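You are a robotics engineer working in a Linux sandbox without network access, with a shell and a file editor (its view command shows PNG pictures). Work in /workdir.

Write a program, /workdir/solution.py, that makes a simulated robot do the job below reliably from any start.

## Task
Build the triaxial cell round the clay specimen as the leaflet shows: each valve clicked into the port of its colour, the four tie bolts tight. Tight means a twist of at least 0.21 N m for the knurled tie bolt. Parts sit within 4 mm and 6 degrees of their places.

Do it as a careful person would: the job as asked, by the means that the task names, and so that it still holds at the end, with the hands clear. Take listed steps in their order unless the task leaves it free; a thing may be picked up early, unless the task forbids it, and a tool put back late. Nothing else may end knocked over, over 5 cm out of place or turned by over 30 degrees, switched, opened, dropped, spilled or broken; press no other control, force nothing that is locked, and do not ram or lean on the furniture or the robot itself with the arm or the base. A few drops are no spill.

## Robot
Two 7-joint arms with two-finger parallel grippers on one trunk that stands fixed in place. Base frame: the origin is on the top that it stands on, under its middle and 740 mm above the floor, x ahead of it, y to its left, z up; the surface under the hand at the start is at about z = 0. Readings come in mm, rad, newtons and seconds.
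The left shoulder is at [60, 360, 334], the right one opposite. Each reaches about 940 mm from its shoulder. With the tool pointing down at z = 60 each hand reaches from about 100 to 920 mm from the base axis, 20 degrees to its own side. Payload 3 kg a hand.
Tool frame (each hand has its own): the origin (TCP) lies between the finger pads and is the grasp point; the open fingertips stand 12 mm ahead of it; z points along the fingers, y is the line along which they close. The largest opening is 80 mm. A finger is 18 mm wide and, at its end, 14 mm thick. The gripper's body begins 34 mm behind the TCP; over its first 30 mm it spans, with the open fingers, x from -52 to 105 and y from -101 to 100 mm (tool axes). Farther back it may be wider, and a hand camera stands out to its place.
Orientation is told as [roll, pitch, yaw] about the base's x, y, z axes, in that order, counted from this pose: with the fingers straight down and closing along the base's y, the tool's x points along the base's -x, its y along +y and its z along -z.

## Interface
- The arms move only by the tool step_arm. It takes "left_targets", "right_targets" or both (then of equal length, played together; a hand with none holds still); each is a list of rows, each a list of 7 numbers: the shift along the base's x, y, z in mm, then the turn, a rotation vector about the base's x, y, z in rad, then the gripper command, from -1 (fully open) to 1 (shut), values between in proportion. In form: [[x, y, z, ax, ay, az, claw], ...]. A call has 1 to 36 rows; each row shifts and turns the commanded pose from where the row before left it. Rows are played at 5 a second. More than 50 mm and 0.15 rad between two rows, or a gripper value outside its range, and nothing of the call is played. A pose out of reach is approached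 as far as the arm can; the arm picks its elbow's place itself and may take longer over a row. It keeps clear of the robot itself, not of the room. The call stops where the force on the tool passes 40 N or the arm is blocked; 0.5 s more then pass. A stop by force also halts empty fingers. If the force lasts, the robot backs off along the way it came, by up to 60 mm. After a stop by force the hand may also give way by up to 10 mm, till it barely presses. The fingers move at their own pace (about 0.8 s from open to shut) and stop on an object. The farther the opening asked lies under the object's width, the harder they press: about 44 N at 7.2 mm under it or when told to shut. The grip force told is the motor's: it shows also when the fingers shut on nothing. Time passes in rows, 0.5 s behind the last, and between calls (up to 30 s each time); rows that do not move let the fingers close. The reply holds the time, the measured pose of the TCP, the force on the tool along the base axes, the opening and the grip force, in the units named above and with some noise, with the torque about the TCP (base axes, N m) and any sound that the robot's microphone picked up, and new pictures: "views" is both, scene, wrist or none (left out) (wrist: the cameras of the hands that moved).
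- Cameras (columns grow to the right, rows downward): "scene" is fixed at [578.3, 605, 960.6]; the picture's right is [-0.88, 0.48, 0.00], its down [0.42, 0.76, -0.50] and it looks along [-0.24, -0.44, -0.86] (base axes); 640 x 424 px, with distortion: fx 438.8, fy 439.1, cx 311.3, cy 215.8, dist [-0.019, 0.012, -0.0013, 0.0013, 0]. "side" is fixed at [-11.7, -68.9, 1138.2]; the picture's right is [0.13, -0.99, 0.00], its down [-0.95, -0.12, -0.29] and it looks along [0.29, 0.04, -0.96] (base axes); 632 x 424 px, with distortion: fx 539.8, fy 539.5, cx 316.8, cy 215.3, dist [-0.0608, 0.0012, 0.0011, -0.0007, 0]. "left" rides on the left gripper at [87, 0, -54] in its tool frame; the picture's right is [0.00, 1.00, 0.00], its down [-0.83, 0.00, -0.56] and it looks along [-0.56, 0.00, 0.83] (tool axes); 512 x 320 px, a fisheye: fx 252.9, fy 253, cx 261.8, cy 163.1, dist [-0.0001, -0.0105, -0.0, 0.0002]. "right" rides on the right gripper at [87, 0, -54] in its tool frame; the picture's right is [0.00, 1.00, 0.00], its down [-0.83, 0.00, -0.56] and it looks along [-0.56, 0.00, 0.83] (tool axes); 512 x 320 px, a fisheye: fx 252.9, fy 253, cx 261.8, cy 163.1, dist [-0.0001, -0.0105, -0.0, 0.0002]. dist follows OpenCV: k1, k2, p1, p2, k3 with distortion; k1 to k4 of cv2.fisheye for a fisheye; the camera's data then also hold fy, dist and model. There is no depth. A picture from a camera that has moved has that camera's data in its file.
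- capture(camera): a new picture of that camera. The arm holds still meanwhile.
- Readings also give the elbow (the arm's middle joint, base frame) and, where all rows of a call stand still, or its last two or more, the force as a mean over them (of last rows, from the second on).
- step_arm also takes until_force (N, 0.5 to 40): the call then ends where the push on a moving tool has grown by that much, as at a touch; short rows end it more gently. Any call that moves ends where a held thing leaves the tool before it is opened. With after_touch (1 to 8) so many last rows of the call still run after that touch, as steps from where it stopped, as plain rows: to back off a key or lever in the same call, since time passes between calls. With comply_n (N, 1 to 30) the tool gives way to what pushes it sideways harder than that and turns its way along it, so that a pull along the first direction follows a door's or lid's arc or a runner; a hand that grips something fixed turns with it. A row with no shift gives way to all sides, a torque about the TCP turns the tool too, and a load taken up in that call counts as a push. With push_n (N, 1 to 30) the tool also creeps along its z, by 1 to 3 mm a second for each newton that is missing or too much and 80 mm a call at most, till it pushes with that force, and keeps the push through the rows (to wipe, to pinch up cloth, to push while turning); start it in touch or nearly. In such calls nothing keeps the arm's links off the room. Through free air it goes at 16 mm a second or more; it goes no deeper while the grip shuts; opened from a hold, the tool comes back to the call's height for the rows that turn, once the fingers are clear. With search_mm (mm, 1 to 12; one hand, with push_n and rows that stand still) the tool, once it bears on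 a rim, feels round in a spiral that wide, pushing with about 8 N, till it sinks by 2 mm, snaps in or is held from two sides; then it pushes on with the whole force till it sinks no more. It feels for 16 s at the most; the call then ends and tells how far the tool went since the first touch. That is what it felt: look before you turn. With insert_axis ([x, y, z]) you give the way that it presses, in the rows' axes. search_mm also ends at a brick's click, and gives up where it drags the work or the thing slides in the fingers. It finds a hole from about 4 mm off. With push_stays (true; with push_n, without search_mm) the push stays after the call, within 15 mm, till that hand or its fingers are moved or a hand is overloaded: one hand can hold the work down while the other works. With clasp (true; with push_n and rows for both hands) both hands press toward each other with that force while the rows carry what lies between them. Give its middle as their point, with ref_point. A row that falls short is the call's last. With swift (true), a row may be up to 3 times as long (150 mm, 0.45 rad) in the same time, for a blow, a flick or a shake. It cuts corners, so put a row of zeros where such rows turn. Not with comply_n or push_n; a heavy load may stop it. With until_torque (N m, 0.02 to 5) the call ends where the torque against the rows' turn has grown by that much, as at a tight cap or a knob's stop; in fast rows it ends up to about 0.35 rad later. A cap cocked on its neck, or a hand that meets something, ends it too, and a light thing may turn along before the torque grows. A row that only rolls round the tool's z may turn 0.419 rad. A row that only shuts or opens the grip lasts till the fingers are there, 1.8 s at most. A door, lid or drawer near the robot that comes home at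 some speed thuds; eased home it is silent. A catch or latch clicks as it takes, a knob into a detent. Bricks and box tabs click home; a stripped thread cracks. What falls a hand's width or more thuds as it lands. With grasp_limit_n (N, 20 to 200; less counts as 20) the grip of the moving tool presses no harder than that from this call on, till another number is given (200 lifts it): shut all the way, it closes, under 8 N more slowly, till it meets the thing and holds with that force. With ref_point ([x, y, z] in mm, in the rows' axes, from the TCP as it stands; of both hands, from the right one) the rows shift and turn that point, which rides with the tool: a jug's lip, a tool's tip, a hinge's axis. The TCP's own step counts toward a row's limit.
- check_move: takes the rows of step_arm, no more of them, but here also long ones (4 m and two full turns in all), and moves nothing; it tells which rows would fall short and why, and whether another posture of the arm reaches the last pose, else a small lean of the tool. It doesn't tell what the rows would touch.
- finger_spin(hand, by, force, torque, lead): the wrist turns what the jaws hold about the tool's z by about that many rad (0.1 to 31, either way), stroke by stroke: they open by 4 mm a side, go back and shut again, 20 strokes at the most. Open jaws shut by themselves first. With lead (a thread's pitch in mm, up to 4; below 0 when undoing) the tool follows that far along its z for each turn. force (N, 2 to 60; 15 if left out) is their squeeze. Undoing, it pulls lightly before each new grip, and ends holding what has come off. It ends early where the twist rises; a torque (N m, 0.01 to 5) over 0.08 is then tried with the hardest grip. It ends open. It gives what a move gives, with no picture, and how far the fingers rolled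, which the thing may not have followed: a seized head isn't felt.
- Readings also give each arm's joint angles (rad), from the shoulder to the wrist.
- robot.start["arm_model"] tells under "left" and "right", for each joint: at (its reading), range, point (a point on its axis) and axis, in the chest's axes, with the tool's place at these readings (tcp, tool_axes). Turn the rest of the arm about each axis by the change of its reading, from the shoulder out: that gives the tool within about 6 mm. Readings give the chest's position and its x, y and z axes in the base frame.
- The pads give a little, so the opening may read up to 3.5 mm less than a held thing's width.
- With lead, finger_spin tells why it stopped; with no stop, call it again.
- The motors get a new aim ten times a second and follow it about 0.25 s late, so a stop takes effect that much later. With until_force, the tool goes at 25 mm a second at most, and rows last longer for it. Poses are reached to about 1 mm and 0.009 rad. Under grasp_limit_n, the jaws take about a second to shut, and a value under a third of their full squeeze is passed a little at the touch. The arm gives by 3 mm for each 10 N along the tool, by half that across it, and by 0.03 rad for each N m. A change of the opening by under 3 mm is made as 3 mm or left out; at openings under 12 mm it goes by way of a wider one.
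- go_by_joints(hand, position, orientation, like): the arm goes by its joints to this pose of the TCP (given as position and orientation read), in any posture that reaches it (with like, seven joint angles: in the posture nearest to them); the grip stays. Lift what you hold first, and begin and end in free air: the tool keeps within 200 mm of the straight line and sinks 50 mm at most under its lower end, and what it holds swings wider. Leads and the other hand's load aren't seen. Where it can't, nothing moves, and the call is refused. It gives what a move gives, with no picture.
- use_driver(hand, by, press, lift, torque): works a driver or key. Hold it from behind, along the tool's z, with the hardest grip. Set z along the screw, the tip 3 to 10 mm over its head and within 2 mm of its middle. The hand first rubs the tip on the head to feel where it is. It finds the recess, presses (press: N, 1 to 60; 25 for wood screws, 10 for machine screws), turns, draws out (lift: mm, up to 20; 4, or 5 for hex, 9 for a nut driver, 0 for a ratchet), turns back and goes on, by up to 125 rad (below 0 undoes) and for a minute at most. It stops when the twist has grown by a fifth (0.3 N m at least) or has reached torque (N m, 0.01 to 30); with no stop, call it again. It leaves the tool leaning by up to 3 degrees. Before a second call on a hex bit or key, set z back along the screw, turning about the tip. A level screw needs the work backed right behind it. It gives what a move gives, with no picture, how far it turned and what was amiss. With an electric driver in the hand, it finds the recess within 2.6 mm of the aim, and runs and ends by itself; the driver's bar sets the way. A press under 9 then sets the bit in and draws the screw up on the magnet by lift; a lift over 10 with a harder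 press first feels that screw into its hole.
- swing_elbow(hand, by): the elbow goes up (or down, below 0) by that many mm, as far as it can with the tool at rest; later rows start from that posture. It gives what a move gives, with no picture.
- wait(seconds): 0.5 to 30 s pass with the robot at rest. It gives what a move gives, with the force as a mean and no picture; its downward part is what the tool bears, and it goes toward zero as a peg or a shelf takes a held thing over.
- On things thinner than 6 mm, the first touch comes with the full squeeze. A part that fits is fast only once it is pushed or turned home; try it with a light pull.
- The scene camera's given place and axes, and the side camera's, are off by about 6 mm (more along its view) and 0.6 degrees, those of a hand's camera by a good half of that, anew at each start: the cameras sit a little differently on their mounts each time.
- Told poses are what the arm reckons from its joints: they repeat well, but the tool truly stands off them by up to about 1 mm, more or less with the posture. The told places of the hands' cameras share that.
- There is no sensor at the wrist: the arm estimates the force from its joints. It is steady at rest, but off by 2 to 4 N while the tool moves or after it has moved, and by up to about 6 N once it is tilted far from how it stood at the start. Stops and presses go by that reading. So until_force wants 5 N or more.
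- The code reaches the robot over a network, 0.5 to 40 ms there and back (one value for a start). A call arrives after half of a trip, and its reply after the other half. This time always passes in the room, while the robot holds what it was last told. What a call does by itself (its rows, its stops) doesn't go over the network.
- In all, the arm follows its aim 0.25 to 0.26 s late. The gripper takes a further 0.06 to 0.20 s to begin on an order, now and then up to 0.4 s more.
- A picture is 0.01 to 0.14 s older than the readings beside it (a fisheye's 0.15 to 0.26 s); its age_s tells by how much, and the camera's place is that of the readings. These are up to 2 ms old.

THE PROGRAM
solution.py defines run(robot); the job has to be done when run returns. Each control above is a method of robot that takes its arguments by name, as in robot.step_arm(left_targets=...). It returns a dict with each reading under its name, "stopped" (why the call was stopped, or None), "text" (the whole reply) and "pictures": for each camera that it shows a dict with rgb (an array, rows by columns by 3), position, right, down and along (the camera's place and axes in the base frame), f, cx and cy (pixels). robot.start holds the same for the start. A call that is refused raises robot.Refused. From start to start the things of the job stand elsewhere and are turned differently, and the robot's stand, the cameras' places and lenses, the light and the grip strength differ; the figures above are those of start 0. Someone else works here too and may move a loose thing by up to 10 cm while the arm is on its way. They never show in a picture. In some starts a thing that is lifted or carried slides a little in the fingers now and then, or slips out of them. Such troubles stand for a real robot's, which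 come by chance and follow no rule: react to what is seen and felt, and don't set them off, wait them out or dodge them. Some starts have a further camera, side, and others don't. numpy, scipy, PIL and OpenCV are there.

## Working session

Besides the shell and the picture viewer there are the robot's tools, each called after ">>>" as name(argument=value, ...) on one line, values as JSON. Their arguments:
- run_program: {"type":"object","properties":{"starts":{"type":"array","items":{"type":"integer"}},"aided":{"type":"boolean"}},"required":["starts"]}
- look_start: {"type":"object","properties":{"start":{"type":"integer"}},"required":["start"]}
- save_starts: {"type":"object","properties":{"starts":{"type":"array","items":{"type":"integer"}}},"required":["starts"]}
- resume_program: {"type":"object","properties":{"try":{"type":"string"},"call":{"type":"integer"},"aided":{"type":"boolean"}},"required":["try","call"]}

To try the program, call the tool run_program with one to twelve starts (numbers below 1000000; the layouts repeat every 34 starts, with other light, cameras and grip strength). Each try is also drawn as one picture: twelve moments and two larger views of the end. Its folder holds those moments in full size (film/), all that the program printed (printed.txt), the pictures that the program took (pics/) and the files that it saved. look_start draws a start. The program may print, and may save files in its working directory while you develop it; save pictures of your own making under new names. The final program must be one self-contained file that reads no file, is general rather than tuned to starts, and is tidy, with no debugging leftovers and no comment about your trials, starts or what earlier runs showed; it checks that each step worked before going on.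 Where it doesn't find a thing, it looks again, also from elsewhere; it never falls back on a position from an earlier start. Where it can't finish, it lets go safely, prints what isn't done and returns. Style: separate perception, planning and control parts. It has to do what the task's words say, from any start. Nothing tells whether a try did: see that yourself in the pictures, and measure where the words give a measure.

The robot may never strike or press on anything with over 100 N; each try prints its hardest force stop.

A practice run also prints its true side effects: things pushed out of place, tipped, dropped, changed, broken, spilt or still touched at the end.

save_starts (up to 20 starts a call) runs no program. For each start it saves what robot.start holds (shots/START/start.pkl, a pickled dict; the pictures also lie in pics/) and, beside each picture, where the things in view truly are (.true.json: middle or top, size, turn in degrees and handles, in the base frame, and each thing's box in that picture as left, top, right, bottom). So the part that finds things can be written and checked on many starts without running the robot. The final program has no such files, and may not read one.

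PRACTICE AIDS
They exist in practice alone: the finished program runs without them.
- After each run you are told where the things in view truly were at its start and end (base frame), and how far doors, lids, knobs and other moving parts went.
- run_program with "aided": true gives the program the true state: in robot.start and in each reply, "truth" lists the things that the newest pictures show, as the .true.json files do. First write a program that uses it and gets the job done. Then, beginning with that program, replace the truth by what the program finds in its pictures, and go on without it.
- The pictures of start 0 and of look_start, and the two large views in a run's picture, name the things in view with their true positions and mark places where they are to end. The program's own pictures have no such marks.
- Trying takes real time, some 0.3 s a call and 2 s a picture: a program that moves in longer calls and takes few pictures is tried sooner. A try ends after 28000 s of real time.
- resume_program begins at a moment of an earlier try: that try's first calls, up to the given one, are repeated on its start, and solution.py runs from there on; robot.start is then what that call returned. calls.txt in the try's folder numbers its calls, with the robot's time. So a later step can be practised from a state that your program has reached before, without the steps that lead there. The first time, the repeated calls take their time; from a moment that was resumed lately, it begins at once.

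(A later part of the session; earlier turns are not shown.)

```bash
cd /workdir/dev; sed -n 1,149p ../src/d3_find.py | sed -n '/^def misfit/,$p' | head -5; grep -n "^def \|^class " ../src/d3_find.py ../src/d1_view.py; sed -n '/^def measure(/,/^def measure_held/p' ../src/d3_find.py; cat sheet.py | head -40; grep -l "moved \[-5.6" ../runs/031*/log.txt
```

```text
def misfit(matches, pose, camera=None):
    return dot(matches.view.pixels(pose(matches.points), camera) - matches.pixels, matches.normals)


def solve(residuals, strength, start, spread, scale):
../src/d3_find.py:5:def clue_values(views, clue, p, R):
../src/d3_find.py:29:def best_of(scores, count):
../src/d3_find.py:34:def search(views, rest, centre, reach, count=3):
../src/d3_find.py:71:def match_edges(view, name, pose, reach):
../src/d3_find.py:96:def misfit(matches, pose, camera=None):
../src/d3_find.py:100:def solve(residuals, strength, start, spread, scale):
../src/d3_find.py:115:def measure(views, name, guess, spread=ON_TABLE, frame=None, reach=4.0):
../src/d3_find.py:138:def measure_around(views, name, guess):
../src/d3_find.py:150:def measure_held(view, name, held):
../src/d3_find.py:167:def calibrate(views, base):
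../src/d1_view.py:8:def told_camera(picture):
../src/d1_view.py:13:def ramp(value, start, end):
../src/d1_view.py:32:def gripper_blocks(opening):
../src/d1_view.py:43:class View:
../src/d1_view.py:158:class Eye:
def measure(views, name, guess, spread=ON_TABLE, frame=None, reach=4.0):
    """Fits a part's edges to the pictures.

    spread tells how far it may have shifted along and turned about the axes of frame.
    The quality is the share of its visible edges that the pictures bear out.
    """
    frame = frame or Pose(guess.p)
    held = frame.inverse() * guess

    def posed(x):
        return frame * Pose(x[:3], turn(x[3:])) * held

    x = np.zeros(6)
    for window in [w for w in (9.0, 6.0, 4.0, 3.0, 2.0, 1.5) if w <= reach]:
        found = [match_edges(v, name, posed(x), window) for v in views]
        strength = np.concatenate([m.strength for m in found])
        if len(strength) < 8:
            return Measure(guess, 0.0, len(strength))
        x = solve(lambda x: np.concatenate([misfit(m, posed(x)) for m in found]), strength, x, spread, window / 2)
    off = np.concatenate([misfit(m, posed(x)) for m in found])
    return Measure(posed(x), np.mean(strength * ramp(np.abs(off), 1.4, 0.7)), len(off))


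def measure_around(views, name, guess):
    """Measures a part that rests on the table, from several starts round the guess if need be."""
    best = measure(views, name, guess, reach=6)
    for shift in np.vstack([circle(4, 0, 6), circle(8, 0, 8)]):
        if best.quality > 0.65:
            break
        fit = measure(views, name, guess.shifted(shift), reach=6)
        if fit.quality > best.quality + 0.08:
            best = fit
    return best


def measure_held(view, name, held):
import sys,pickle,numpy as np,cv2,glob
def lastrun(pat='*'): return sorted(glob.glob('/workdir/runs/'+pat))[-1]
def sheet(ims,cols=3,path='/workdir/tmp/sheet.jpg',sc=1.0,tags=None):
    out=[]
    H=max(i.shape[0] for i in ims); W=max(i.shape[1] for i in ims)
    for k,im in enumerate(ims):
        b=np.zeros((H,W,3),np.uint8); b[:im.shape[0],:im.shape[1]]=im if im.ndim==3 else im[...,None]
        b=cv2.resize(b,None,fx=sc,fy=sc,interpolation=cv2.INTER_CUBIC if sc>1 else cv2.INTER_AREA)
        if tags: cv2.putText(b,str(tags[k]),(4,16),0,0.55,(0,255,255),1,cv2.LINE_AA)
        out.append(b)
    while len(out)%cols: out.append(np.zeros_like(out[0]))
    cv2.imwrite(path,np.vstack([np.hstack(out[i:i+cols]) for i in range(0,len(out),cols)]),[1,92])
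if __name__=='__main__':
    S=pickle.load(open(lastrun(sys.argv[1]+'*')+'/shots.pkl','rb'))
    idx=eval(sys.argv[2]) if len(sys.argv)>2 else range(len(S))
    sheet([S[i]['pic']['rgb'][:,:,::-1] for i in idx],int(sys.argv[3]) if len(sys.argv)>3 else 3,sc=float(sys.argv[4]) if len(sys.argv)>4 else 1,tags=[f"{i} {S[i]['tag']}" for i in idx])
def planeview(p,c,ex,ey,half,sc=5,grid=10):
    from geo import project
    g=np.arange(-half,half,1/sc); U,V=np.meshgrid(g,-g)
    P=np.asarray(c,float)+U[...,None]*np.asarray(ex,float)+V[...,None]*np.asarray(ey,float); uv=project(p,P).astype(np.float32)
    im=cv2.remap(np.ascontiguousarray(p['rgb'][:,:,::-1]),uv[...,0],uv[...,1],cv2.INTER_CUBIC)
    if grid:
        for a in np.arange(-(half//grid)*grid,half,grid):
            for b in np.arange(-(half//grid)*grid,half,grid):
                cv2.circle(im,(int(round((a+half)*sc)),int(round((half-b)*sc))),2 if (a==0 or b==0) else 1,(255,0,255),-1)
    return im
def circles(p,c,spec,sc=4,half=70,axis=(0,0,1)):
    from geo import project
    axis=np.array(axis,float); e1=np.cross(axis,[0.3,0.2,0.1] if abs(axis[2])>.9 else [0,0,1]); e1/=np.linalg.norm(e1); e2=np.cross(axis,e1)
    u0=project(p,np.array(c,float)+axis*np.mean([z for r,z in spec]))
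    M=np.array([[sc,0,sc*(half-u0[0])],[0,sc,sc*(half-u0[1])]])
    im=cv2.warpAffine(np.ascontiguousarray(p['rgb'][:,:,::-1]),M,(2*half*sc,2*half*sc),flags=cv2.INTER_CUBIC)
    t=np.linspace(0,2*np.pi,48,endpoint=False)
    for r,z in spec:
        for u in project(p,np.array(c,float)+axis*z+r*(np.cos(t)[:,None]*e1+np.sin(t)[:,None]*e2)):
            q=M@[*u,1]; cv2.circle(im,(int(q[0]*16),int(q[1]*16)),14,(255,0,255),-1,cv2.LINE_AA,4)
    return im
../runs/031_start14/log.txt
../runs/031_start17/log.txt
../runs/031_start9/log.txt
```

```bash
cd /workdir; wc -l src/*.py; cat build.sh; cat dev/hooks.py; cat tmp/x.py; cat tmp/r.py
```

```text
    18 src/a_head.py
   145 src/b_geom.py
    55 src/c_parts.py
   171 src/d1_view.py
   165 src/d2_looks.py
   193 src/d3_find.py
    69 src/d4_stock.py
   169 src/e_kin.py
   282 src/f_plan.py
   270 src/g_moves.py
   208 src/h_ctrl.py
   369 src/j_job.py
   395 src/k_steps.py
  2509 total
#!/bin/bash
# usage: build.sh [extra files...]  (no arguments: the final file)
cd /workdir; cat src/*.py "$@" > solution.py; python3 -m py_compile solution.py && wc -l solution.py
# ---- development hooks (not part of the final file) ----
import pickle,time,re,traceback,sys
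np.set_printoptions(precision=2,suppress=True,linewidth=170)
LOG=open('log.txt','w'); SHOTS=[]; G={}
def log(*a):
    print(f"[{G['rig'].reply.get('clock',0):6.1f}]" if 'rig' in G else '',*a,file=LOG,flush=True)
def print(*a,**k): __import__('builtins').print(*a,**k) if k else log('>>',*a)
_look=Rig.look
def _look2(s,arm):
    cap=s.robot.capture; box={}
    class P:
        def __getattr__(_,k): return getattr(real,k)
        def capture(_,**k): box['r']=cap(**k); return box['r']
    real=s.robot; s.robot=P()
    try: v=_look(s,arm)
    finally: s.robot=real
    r=box['r']; v.truth=r.get('truth'); v.index=len(SHOTS)
    SHOTS.append(dict(cam=arm.hand,tag=sys._getframe(1).f_code.co_name,pic=r['pictures'][arm.hand],truth=r.get('truth'),state={k:x for k,x in s.reply.items() if k not in('pictures','text','arm_model','truth')},
       things={n:(p.p,p.R) for n,p in s.things.items()},loads={h:(a.load,a.held.p,a.held.R) for h,a in s.arms.items() if a.load},corr=(arm.eye.correction.p,arm.eye.correction.R),white=arm.eye.white,calibrated=arm.eye.calibrated))
    return v
Rig.look=_look2
_rinit=Rig.__init__
def _rinit2(s,robot): _rinit(s,robot); G['rig']=s
Rig.__init__=_rinit2
def dump(robot):
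    pickle.dump(SHOTS,open('shots.pkl','wb')); pickle.dump({k:v for k,v in G.get('start',robot.start).items() if k!='pictures'},open('start.pkl','wb'))
    rig=G['rig']; pickle.dump(dict(things={n:(p.p,p.R) for n,p in rig.things.items()},eyes={h:(a.eye.correction.p,a.eye.correction.R,a.eye.white) for h,a in rig.arms.items()}),open('end.pkl','wb'))
_run=run
def run(robot):
    t=time.time()
    try: _run(robot)
    except Exception: log(traceback.format_exc())
    try:
        T={}
        for cam in('scene','side','left','right'):
            try: r=robot.capture(camera=cam)
            except Exception: continue
            for x in r.get('truth') or []: T[x['name'],tuple(x['centre'])]=x
        pickle.dump(list(T.values()),open('truth_end.pkl','wb'))
    finally: log('real',round(time.time()-t),'cpu',round(time.process_time())); dump(robot)
NAMES={'cell base':'base','porous stone':'stone','clay specimen':'specimen','specimen top cap':'cap','seal ring':'ring','clear chamber':'chamber','top plate':'plate','loading piston':'piston','piston anvil':'anvil','knurled tie bolt':'bolt',**{f'{c} valve':f'valve {c}' for c in COLOURS}}
def terr(n,pose,T):
    if not T: return ''
    k=n if n in NAMES.values() else kind_of(n)
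    mid=vec(0,-24,22) if n=='base' else vec(0,0,23) if n=='plate' else vec(0,0,TURNED[kind_of(n)][-1][2]/2) if kind_of(n) in TURNED else vec(0,0,0)
    c=[(pose(mid)-t['centre'],t) for t in T if NAMES.get(t['name'])==k]
    if not c: return 'no truth'
    e,t=min(c,key=lambda x:norm(x[0]))
    return f"err {e.round(1)} tilt {np.degrees(angle_between(pose.axis,EZ)):.1f}/{t['tilt']}"+(f" yaw {np.degrees(wrap(pose.yaw-np.radians(t['yaw']),np.pi/2)):.1f}" if n in('base','plate') else '')
def extra(l):
    s=' | '.join(x for x in l['text'].split('\n') if x.strip() and not x.startswith(('left_','right_','chest','clock','left joints','right joints')))
    return re.sub(r'stops so far: [^|]*','',s).replace('stopped in row','@').replace("the force on the tool changed by as much as was asked; the commanded pose now lies on the row's line, as far along as the tool got",'touch')[:300]
def state(a):
    l=a.rig.reply; h=a.hand
    return f"{h[0].upper()} p={l[h+'_position']} F={l[h+'_wrist_force']} Tz={l[h+'_ft_torque'][2]} w={l[h+'_width']} g={l[h+'_gripper_force']}"
_call=Arm.call
def _call2(s,control,**k):
    try: r=_call(s,control,**k)
    except Trouble as t: log('   refused',t); raise
    e=extra(r).strip(' |')
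    if e or any(x in k for x in('until_force','until_torque','push_n','grasp_limit_n')): log('   ',control,{a:b for a,b in k.items() if not a.endswith('targets') and a not in('like','position','orientation','hand')},state(s),e)
    return r
Arm.call=_call2
def traced(cls,name,after=None):
    f=getattr(cls,name)
    def g(s,*a,**k):
        if not after: log('==',name,*[x for x in a if isinstance(x,(str,int,float))])
        r=f(s,*a,**k)
        if after: log('  ',name,after(s,r,*a,**k))
        return r
    g.title=name; setattr(cls,name,g)
_measure=measure
def measure(views,name,guess,*a,**k):
    r=_measure(views,name,guess,*a,**k); who=sys._getframe(1).f_code.co_name
    if who not in('find','calibrate','measure_held','measure_around'): log('   measure',who,name,f'#{views[0].index} q{r.quality:.2f} n{r.seen} moved',(r.pose.p-guess.p).round(1),terr(name,r.pose,views[0].truth))
    return r
_ma=measure_around
def measure_around(views,name,guess):
    r=_ma(views,name,guess)
    if len(views)<12: log('   around',name,f'#{views[0].index} q{r.quality:.2f} n{r.seen} moved',(r.pose.p-guess.p).round(1),terr(name,r.pose,views[0].truth))
    return r
_mh=measure_held
def measure_held(view,name,held):
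    r=_mh(view,name,held); log('   held',name,f'#{view.index} q{r.quality:.2f} n{r.seen} moved',held.twist_to(r.pose)*vec(1,1,1,57,57,57),terr(name,view.tool*r.pose,view.truth),'before',terr(name,view.tool*held,view.truth)); return r
_find=find
def find(views,name,*a,**k):
    r=_find(views,name,*a,**k)
    if len(views)<12 or r is None: log('   find',name,r and r.p,r and terr(name,r,views[0].truth))
    return r
traced(Workshop,'calibrate',lambda s,f,arm:f"{arm.hand} q{f.quality:.2f} {f.pose.p} {np.degrees(f.pose.yaw):.2f} {arm.eye.correction.p} {np.degrees(rotvec_of(arm.eye.correction.R))}")
traced(Workshop,'best_for_either',lambda s,p,*a,**k: p and f"{p.hand} cost {p.cost:.1f} own {p.option.cost:.1f}")
# snapshots for resuming
SNAPS=[]
def freeze(x):
    if isinstance(x,Pose): return ('Pose',x.p,x.R)
    if isinstance(x,(Grip,WayOut)): return (type(x).__name__,*map(freeze,x))
    if isinstance(x,dict): return {k:freeze(v) for k,v in x.items()}
    if isinstance(x,list): return [freeze(v) for v in x]
    return x
def thaw(x):
    if isinstance(x,tuple) and x and isinstance(x[0],str): return globals()[x[0]](*map(thaw,x[1:]))
    if isinstance(x,dict): return {k:thaw(v) for k,v in x.items()}
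    if isinstance(x,list): return [thaw(v) for v in x]
    return x
def snapshot(j,title):
    SNAPS.append(freeze(dict(clock=j.rig.reply.get('clock',0),title=title,things=j.things,job={k:v for k,v in vars(j).items() if k not in('rig','things','arms')},
      arms={a.hand:dict(arm={k:v for k,v in vars(a).items() if k not in('rig','robot','chain','eye','hand')},eye=dict(vars(a.eye),mounts=a.eye.mounts[-3:])) for a in j.arms})))
    pickle.dump(SNAPS,open('snaps.pkl','wb'))
def restore(j,s):
    s=thaw(s); j.things.update(s['things']); vars(j).update(s['job'])
    for a in j.arms: vars(a).update(s['arms'][a.hand]['arm']); vars(a.eye).update(s['arms'][a.hand]['eye'])
_persist=Builder.persist
def _persist2(j,step,*a,**k):
    snapshot(j,' '.join([getattr(step,'title',step.__name__),*map(str,a)])); return _persist(j,step,*a,**k)
Builder.persist=_persist2
class Resumed:
    def __init__(s,robot,d):
        s._r=robot; s.start={**pickle.load(open(d+'/start.pkl','rb')),**robot.start,'pictures':{}}
    def __getattr__(s,k): return getattr(s._r,k)
def resume(pattern,clock,first,prepare=None):
    global _run
    import glob
    d=sorted(glob.glob('/workdir/runs/'+pattern))[-1]
    def go(robot):
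        j=Builder(Resumed(robot,d)); G['start']=j.rig.robot.start
        if prepare: prepare(j,d)
        else: restore(j,[s for s in pickle.load(open(d+'/snaps.pkl','rb')) if abs(s['clock']-clock)<0.06][-1])
        if callable(first): return first(j)
        steps=j.steps(); steps=steps[[t for t,_ in steps].index(first):]
        for t,s in steps: s()
        log('all done'); j.stand_back()
    _run=go
class Budget(Exception): pass
LIMIT=dict(clock=2900,real=5400); T0=time.time()
_call3=Arm.call
def _call4(s,control,**k):
    if s.rig.reply.get('clock',0)>LIMIT['clock'] or time.time()-T0>LIMIT['real']: raise Budget('out of budget')
    return _call3(s,control,**k)
Arm.call=_call4
traced(Workshop,'calibrate',lambda s,f,arm:f"{arm.hand} q{f.quality:.2f} {f.pose.p} {np.degrees(f.pose.yaw):.2f} {arm.eye.correction.p} {np.degrees(rotvec_of(arm.eye.correction.R))}")
traced(Workshop,'best_for_either',lambda s,p,o,n: (n,p and f"{p.hand} cost {p.cost:.1f} own {p.option.cost:.1f}"))
for n in('fit_valve','set_aside','stack','hand_over','insert_bolt','run_down','draw_tight','fit_piston','fit_anvil','seek','recover','shove'): traced(Builder,n)
traced(Builder,'draw_tight',lambda s,r,*a,**k:f'angle {r:.2f} z {s.things[a[0]].p[2]:.1f} '+str([(t['centre'],t['yaw']) for t in s.rig.reply.get('truth') or [] if t['name'].startswith('knur')]))
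traced(Builder,'lower',lambda s,r,arm,tool,*a,**k:f'short {r:.1f} end off {(arm.pose(arm.held.p)-tool(arm.held.p)).round(1)} end {arm.pose(arm.held.p).round(1)}')
traced(Builder,'dab',lambda s,r,*a,**k:f'in at {r}')
traced(Arm,'is_held_down',lambda s,r:r)
traced(Arm,'wind',lambda a,r,*x:f'{r[0]:.2f} {r[1]} '+str([(t['centre'][2],t['yaw']) for t in a.rig.reply.get('truth') or [] if t['name'].startswith('knur')]))
Arm.log_state=lambda a,*x: log('    state',state(a),np.round(x,2),[(t['centre'],t['yaw']) for t in a.rig.reply.get('truth') or [] if t['name'].startswith('knur')] or '')

_sink=Builder.sink
def _sink2(s,n,by):
    if sys._getframe(1).f_code.co_name=='sound': log('    sound moves',n,round(by,1))
    _sink(s,n,by)
Builder.sink=_sink2
traced(Builder,'sound',lambda s,r,arm,n,tool:f'{n} z {s.things[n].p[2]:.1f} felt {arm.pose.p[2]-8-203:.1f}')
traced(Builder,'inspect',lambda s,r,n,view,*a:f'{n} ok')
resume('023_start28',917.4,'tightening')
```

```bash
cd /workdir; cat src/a_head.py src/b_geom.py src/c_parts.py src/d1_view.py
```

```text
"""Build the triaxial cell round the clay specimen, in the leaflet's order.

The file has five parts: the parts' dimensions and plain geometry, perception,
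planning, control, and the job itself.  Lengths are in mm, angles in rad.
"""
import copy
import itertools
from collections import namedtuple
from contextlib import contextmanager

import cv2
import numpy as np
from scipy import ndimage
from scipy.optimize import least_squares
from scipy.sparse.csgraph import dijkstra
from scipy.spatial.distance import cdist
from scipy.spatial.transform import Rotation

# ============================================================================
# Geometry
# ============================================================================

EX, EY, EZ = np.eye(3)
TOOL_DOWN = np.diag([-1.0, 1.0, -1.0])


def vec(*values):
    return np.hstack(values).astype(float)


def unit(v):
    return v / np.maximum(np.linalg.norm(v, axis=-1, keepdims=True), 1e-12)


def dot(a, b):
    return np.sum(a * b, axis=-1)


def norm(v):
    return np.linalg.norm(v, axis=-1)


def wrap(angle, period=2 * np.pi):
    return (angle + period / 2) % period - period / 2


def turn(rotvec):
    return Rotation.from_rotvec(np.asarray(rotvec, float)).as_matrix()


def rotvec_of(matrix):
    return Rotation.from_matrix(matrix).as_rotvec()


def heading(angle):
    return np.stack([np.cos(angle), np.sin(angle), np.zeros_like(angle)], -1)


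def bearing(v):
    return np.arctan2(v[..., 1], v[..., 0])


def across(axis):
    """Two unit vectors square to an axis and to each other."""
    first = unit(np.cross(EY if abs(axis[1]) < 0.9 else EX, axis))
    return first, np.cross(axis, first)


def angle_between(a, b):
    return np.arctan2(norm(np.cross(a, b)), dot(a, b))


def turn_onto(a, b):
    """The smallest rotation that takes direction a to direction b."""
    return turn(unit(np.cross(a, b)) * angle_between(a, b))


class Pose:
    """A rigid motion: position p and rotation matrix R."""

    def __init__(self, p=(0, 0, 0), R=np.eye(3)):
        self.p, self.R = np.array(p, float), np.array(R, float)

    @staticmethod
    def flat(p, yaw=0.0):
        return Pose(p, turn(EZ * yaw))

    @staticmethod
    def tool(p, yaw=0.0, tilt=0.0):
        """Fingers down; yaw is where the hand's camera faces, and tilt lifts that camera."""
        return Pose(p, turn(EZ * yaw) @ turn(EY * tilt) @ TOOL_DOWN)

    def __mul__(self, other):
        return Pose(self(other.p), self.R @ other.R)

    def __call__(self, points):
        return np.asarray(points, float) @ self.R.T + self.p

    def inverse(self):
        return Pose(-self.R.T @ self.p, self.R.T)

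    def shifted(self, by):
        return Pose(self.p + by, self.R)

    def nudged(self, twist):
        """Shifted by twist[:3] and turned about its origin by twist[3:], in outer axes."""
        return Pose(self.p + twist[:3], turn(twist[3:]) @ self.R)

    def twist_to(self, other):
        return vec(other.p - self.p, rotvec_of(other.R @ self.R.T))

    @property
    def axis(self):
        return self.R[:, 2]

    @property
    def yaw(self):
        return bearing(self.R[:, 0])


def circle(radius, z=0.0, count=12):
    return radius * heading(np.linspace(0, 2 * np.pi, count, endpoint=False)) + z * EZ


class Solid(namedtuple("Solid", "pose half rounding")):
    """A box whose outline is grown by a rounding radius: a block or a cylinder."""

    @staticmethod
    def block(x, y, z):
        low, high = np.array([x, y, z], float).T
        return Solid(Pose((low + high) / 2), (high - low) / 2, 0.0)

    @staticmethod
    def cylinder(radius, bottom, top):
        return Solid(Pose([0, 0, (bottom + top) / 2]), vec(0, 0, (top - bottom) / 2), radius)

    def at(self, pose):
        return self._replace(pose=pose * self.pose)

    def distance(self, points):
        d = np.abs((points - self.pose.p) @ self.pose.R) - self.half
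        x, y, z = d[..., 0], d[..., 1], d[..., 2]
        flat = np.hypot(np.maximum(x, 0), np.maximum(y, 0)) + np.minimum(np.maximum(x, y), 0) - self.rounding
        return np.hypot(np.maximum(flat, 0), np.maximum(z, 0)) + np.minimum(np.maximum(flat, z), 0)

    def first_hit(self, eye, rays, grown=0.0):
        """How many times each ray goes from the eye to the solid, grown by that much."""
        start = (eye - self.pose.p) @ self.pose.R
        rays = rays @ self.pose.R + 1e-9
        half = self.half + self.rounding * vec(1, 1, 0) + grown
        enters, leaves = 0.0, np.inf
        for k in range(3):
            middle, spread = -start[k] / rays[..., k], np.abs(half[k] / rays[..., k])
            enters, leaves = np.maximum(enters, middle - spread), np.minimum(leaves, middle + spread)
        if self.rounding:
            flat = rays[..., 0] ** 2 + rays[..., 1] ** 2
            middle = -rays[..., :2] @ start[:2] / flat
            spread = middle ** 2 - (start[:2] @ start[:2] - half[0] ** 2) / flat
            spread = np.sign(spread) * np.sqrt(np.abs(spread))
            enters, leaves = np.maximum(enters, middle - spread), np.minimum(leaves, middle + spread)
        return np.where(enters < leaves, enters, np.inf)


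# ============================================================================
# The parts.  Each has its origin in the middle of its underside and z upward.
# ============================================================================

COLOURS = ("red", "blue", "green", "yellow")
VALVES = [f"valve {colour}" for colour in COLOURS]
BOLTS = [f"bolt {number}" for number in (1, 2, 3, 4)]
DECK = 22.0
SPIGOT_TOP = 33.0
PEDESTAL_TOP = 44.0
PORTS = np.array([[x, -92.0, DECK] for x in (-57, -19, 19, 57)])
BOLT_HOLES = np.array([[x, y, 0.0] for x, y in ((-44, -44), (44, 44), (44, -44), (-44, 44))])
PLATE_FACE = 18.0
RACK_HOLES = np.array([[x, 0.0, 0.0] for x in (-100, -50, 0, 50, 100)])
LEAFLET_FACE = Pose(R=turn(-EY * 0.96))

# Round parts as (radius, bottom, top) sections.
TURNED = {
    "valve": [(4, 0, 12), (8, 12, 32), (10, 32, 47)],
    "ring": [(46.5, 0, 5)],
    "stone": [(19, 0, 6.4)],
    "specimen": [(19, 0, 76)],
    "cap": [(19, 0, 21)],
    "chamber": [(46, 0, 140)],
    "bolt": [(4, 0, 167), (14, 167, 191)],
    "piston": [(6, 0, 115)],
    "anvil": [(13, 0, 22)],
}
SHAPES = {kind: [Solid.cylinder(*s) for s in sections] for kind, sections in TURNED.items()}
SHAPES.update({
    "base": [Solid.block((-75, 75), (-112, 64), (0, DECK)), Solid.cylinder(39, 0, SPIGOT_TOP),
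             Solid.cylinder(19, 0, PEDESTAL_TOP)],
    "plate": [Solid.block((-57, 57), (-57, 57), (0, PLATE_FACE)), Solid.cylinder(16, 0, 46)],
    "tray": [Solid.block((-125, 125), (-50, 50), (0, 8))],
    "valve stand": [Solid.block((-90, 90), (-22, 22), (0, 22))],
    "bolt rack": [Solid.block((-125, 125), (-30, 30), (0, 50))],
    "unseen": [Solid.block((150, 900), (-800, 800), (0, 270))],
    "leaflet": [Solid.block((0, 310), (-212, 212), (-250, 0)).at(LEAFLET_FACE)],
})


def kind_of(name):
    """'valve red' is a valve and 'stone 2' a stone."""
    return name if name in SHAPES else name.split()[0]


def opaque(name):
    """The solids of a part that hide what is behind them."""
    return [] if name in ("ring", "chamber") else SHAPES[kind_of(name)]


def solids_of(things, without=()):
    return [s.at(pose) for name, pose in things.items() if name not in without for s in SHAPES[kind_of(name)]]


# ============================================================================
# Perception: pictures
# ============================================================================

FAR_OFF = 1e4


def told_camera(picture):
    axes = np.array([picture["right"], picture["down"], picture["along"]], float).T
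    return Pose(picture["position"], Rotation.from_matrix(axes).as_matrix())


def ramp(value, start, end):
    return np.clip((value - start) / (end - start), 0, 1)


# Ranges of hue, saturation and brightness, with the table taken as plain grey of brightness 1.
PAINTS = {
    "red": ((-10, 13), (0.35, 2), (0.2, 9)),
    "brown": ((17, 27), (0.42, 2), (0.15, 9)),
    "wood": ((29, 37), (0.28, 0.62), (0.3, 9)),
    "yellow": ((41, 56), (0.35, 2), (0.25, 9)),
    "green": ((110, 155), (0.28, 2), (0.2, 9)),
    "blue": ((208, 232), (0.4, 2), (0.2, 9)),
    "cream": ((35, 68), (0.09, 0.24), (0.9, 9)),
    "paper": ((30, 90), (0.08, 0.3), (0.45, 9)),
    "dark": ((-400, 400), (-1, 0.3), (-1, 0.62)),
    "grey": ((-400, 400), (-1, 0.12), (0.65, 9)),
}


def gripper_blocks(opening):
    """The parts of a gripper that its own camera sees, as x, y, z ranges in the tool frame."""
    blocks = [((-54, 23), vec(y, y + 26), (-60, -32)) for y in range(-104, 104, 26)]
    for side in (1, -1):
        inner = opening / 2
        blocks.append(((-10, 11), side * vec(inner - 1.5, inner + 16), (-14, 14.5)))
        blocks.append(((-12, 12.5), side * vec(inner + 2, inner + 22), (-22, -4)))
        blocks.append(((-13, 13.5), side * vec(inner + 4, inner + 30), (-34, -14)))
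    return blocks


class View:
    """A picture from a hand's fisheye camera, with the camera's place."""

    def __init__(self, picture, eye, opening, robot_spheres):
        self.eye, self.told = eye, told_camera(picture)
        self.focus, self.centre = vec(picture["f"], picture["fy"]), vec(picture["cx"], picture["cy"])
        self.lens = vec(np.array(picture["dist"])[::-1], 1)
        self.rgb = picture["rgb"]
        self.layers = {}
        self.depth = self._free_depth(opening, robot_spheres)
        self.clear = self.depth == FAR_OFF

    @property
    def camera(self):
        return self.told * self.eye.correction

    @property
    def tool(self):
        return self.told * self.eye.mount.inverse()

    def pixels(self, points, camera=None):
        camera = camera or self.camera
        local = (points - camera.p) @ camera.R
        radius = np.hypot(local[..., 0], local[..., 1]) + 1e-9
        angle = np.arctan2(radius, local[..., 2])
        bent = angle * np.polyval(self.lens, np.minimum(angle, 1.4) ** 2)
        return self.centre + self.focus * local[..., :2] * (bent / radius)[..., None]

    def _free_depth(self, opening, robot_spheres):
        """How far each pixel sees before it meets the robot; the lens's black corners see nothing."""
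        depth, camera = np.full(self.rgb.shape[:2], FAR_OFF, np.float32), self.camera
        outlines = []
        for *centre, radius in robot_spheres:
            towards = centre - camera.p
            if angle_between(towards, camera.axis) < 1.5:
                outlines.append((norm(towards), centre + circle(1.1 * radius)[:, :2] @ np.array(across(unit(towards)))))
        for block in np.sort(gripper_blocks(opening)) + vec(-1, 1) * (0 if self.eye.calibrated else 5):
            outlines.append((0.0, self.tool(list(itertools.product(*block)))))
        for distance, outline in sorted(outlines, key=lambda o: -o[0]):
            cv2.fillConvexPoly(depth, cv2.convexHull(self.pixels(outline).round().astype(np.int32)), float(distance))
        rows, columns = np.indices(depth.shape)
        depth[np.hypot(columns - self.centre[0], rows - self.centre[1]) > 1.03 * self.focus[0]] = 0
        depth[[0, 1, -2, -1]] = depth[:, [0, 1, -2, -1]] = 0
        return depth

    def rays(self, pixels):
        """Unit vectors from the camera through the pixels."""
        flat = (pixels - self.centre) / self.focus
        angles = np.linspace(0, 1.4, 100)
        angle = np.interp(norm(flat), angles * np.polyval(self.lens, angles ** 2), angles)[..., None]
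        return np.concatenate([unit(flat) * np.sin(angle), np.cos(angle)], -1) @ self.camera.R.T

    def behind(self, solids):
        """The same view, knowing that these solids hide a part of it."""
        rows, columns = self.clear.shape
        rays = self.rays(np.dstack(np.meshgrid(np.arange(0.5, columns, 2), np.arange(0.5, rows, 2))))
        depth, eye = np.full(rays.shape[:2], FAR_OFF, np.float32), self.camera.p
        for solid in solids:
            size, towards = norm(solid.half + solid.rounding * vec(1, 0, 0)) + 3, solid.pose.p - eye
            near = rays @ towards > np.sqrt(max(towards @ towards - size ** 2, 0)) - size * (norm(towards) < size)
            depth[near] = np.minimum(depth[near], solid.first_hit(eye, rays[near], 1.5))
        view = copy.copy(self)
        view.depth = np.minimum(self.depth, cv2.resize(depth, (columns, rows), interpolation=cv2.INTER_NEAREST))
        return view

    def sample(self, image, pixels, how=cv2.INTER_LINEAR):
        """The image's values at an array (..., 2) of pixels."""
        flat = pixels.reshape(-1, 2).astype(np.float32)
        width = 1024
        padded = np.zeros((-(-len(flat) // width) * width or width, 2), np.float32)
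        padded[:len(flat)] = flat
        values = cv2.remap(image, padded.reshape(-1, width, 2), None, how)
        return values.reshape(len(padded), -1)[:len(flat)].reshape(pixels.shape[:-1] + image.shape[2:])

    def sees(self, points, pixels=None):
        pixels = self.pixels(points) if pixels is None else pixels
        return self.sample(self.depth, pixels, cv2.INTER_NEAREST) > np.maximum(norm(points - self.camera.p) - 5, 0)

    def mm_per_pixel(self, point):
        return norm(point - self.camera.p) / self.focus[0]

    def table_colour(self):
        """The colour that most of the picture has."""
        return np.median(self.rgb[self.clear], axis=0)

    def layer(self, name):
        """The picture balanced to a grey table, or a measure taken of that."""
        if name not in self.layers:
            self.layers[name] = self._make_layer(name).astype(np.float32)
        return self.layers[name]

    def _make_layer(self, name):
        if name == "balanced":
            image = self.rgb / self.eye.white
            grey = self.clear & (np.ptp(image, axis=-1) < 0.12 * image.max(-1))
            return image / np.percentile(image[grey] if grey.any() else image, 60)
        if name == "contrast":
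            red, green, blue = np.moveaxis(np.sqrt(self.layer("balanced") + 0.05), -1, 0)
            return cv2.GaussianBlur(np.dstack([(red + green + blue) / 1.5, 1.5 * (red - green), red + green - 2 * blue]), None, 0.7)
        if name == "grain":
            dx, dy = (cv2.Sobel(self.layer("contrast"), -1, *order, scale=1 / 8) for order in ((1, 0), (0, 1)))
            tensor = cv2.GaussianBlur(np.dstack([dot(dx, dx) - dot(dy, dy), 2 * dot(dx, dy), dot(dx, dx) + dot(dy, dy)]), None, 0.8)
            return tensor[..., :2] / (tensor[..., 2:] + 0.025 ** 2)
        if name == "edgy":
            return norm(self.layer("grain"))
        if name == "hsv":
            return cv2.cvtColor(cv2.GaussianBlur(self.layer("balanced"), None, 0.7), cv2.COLOR_RGB2HSV)
        hue, saturation, value = np.moveaxis(self.layer("hsv"), -1, 0)
        measures = ((hue + 60) % 360 - 60, saturation, value)
        match = 1.0
        for measure, (low, high), soft in zip(measures, PAINTS[name], (4, 0.07, 0.15)):
            match = match * ramp(measure, low - soft, low) * ramp(measure, high + soft, high)
        return match


class Eye:
    """A hand's camera: where it is said to sit on the tool, and how far off that is."""

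    def __init__(self):
        self.mounts = []
        self.correction, self.calibrated = Pose(), False
        self.white = np.ones(3)

    def note(self, tool, picture):
        self.mounts.append(tool.inverse() * told_camera(picture))
        turns = Rotation.from_matrix([m.R for m in self.mounts])
        self.mount = Pose(np.mean([m.p for m in self.mounts], 0), turns.mean().as_matrix())
```

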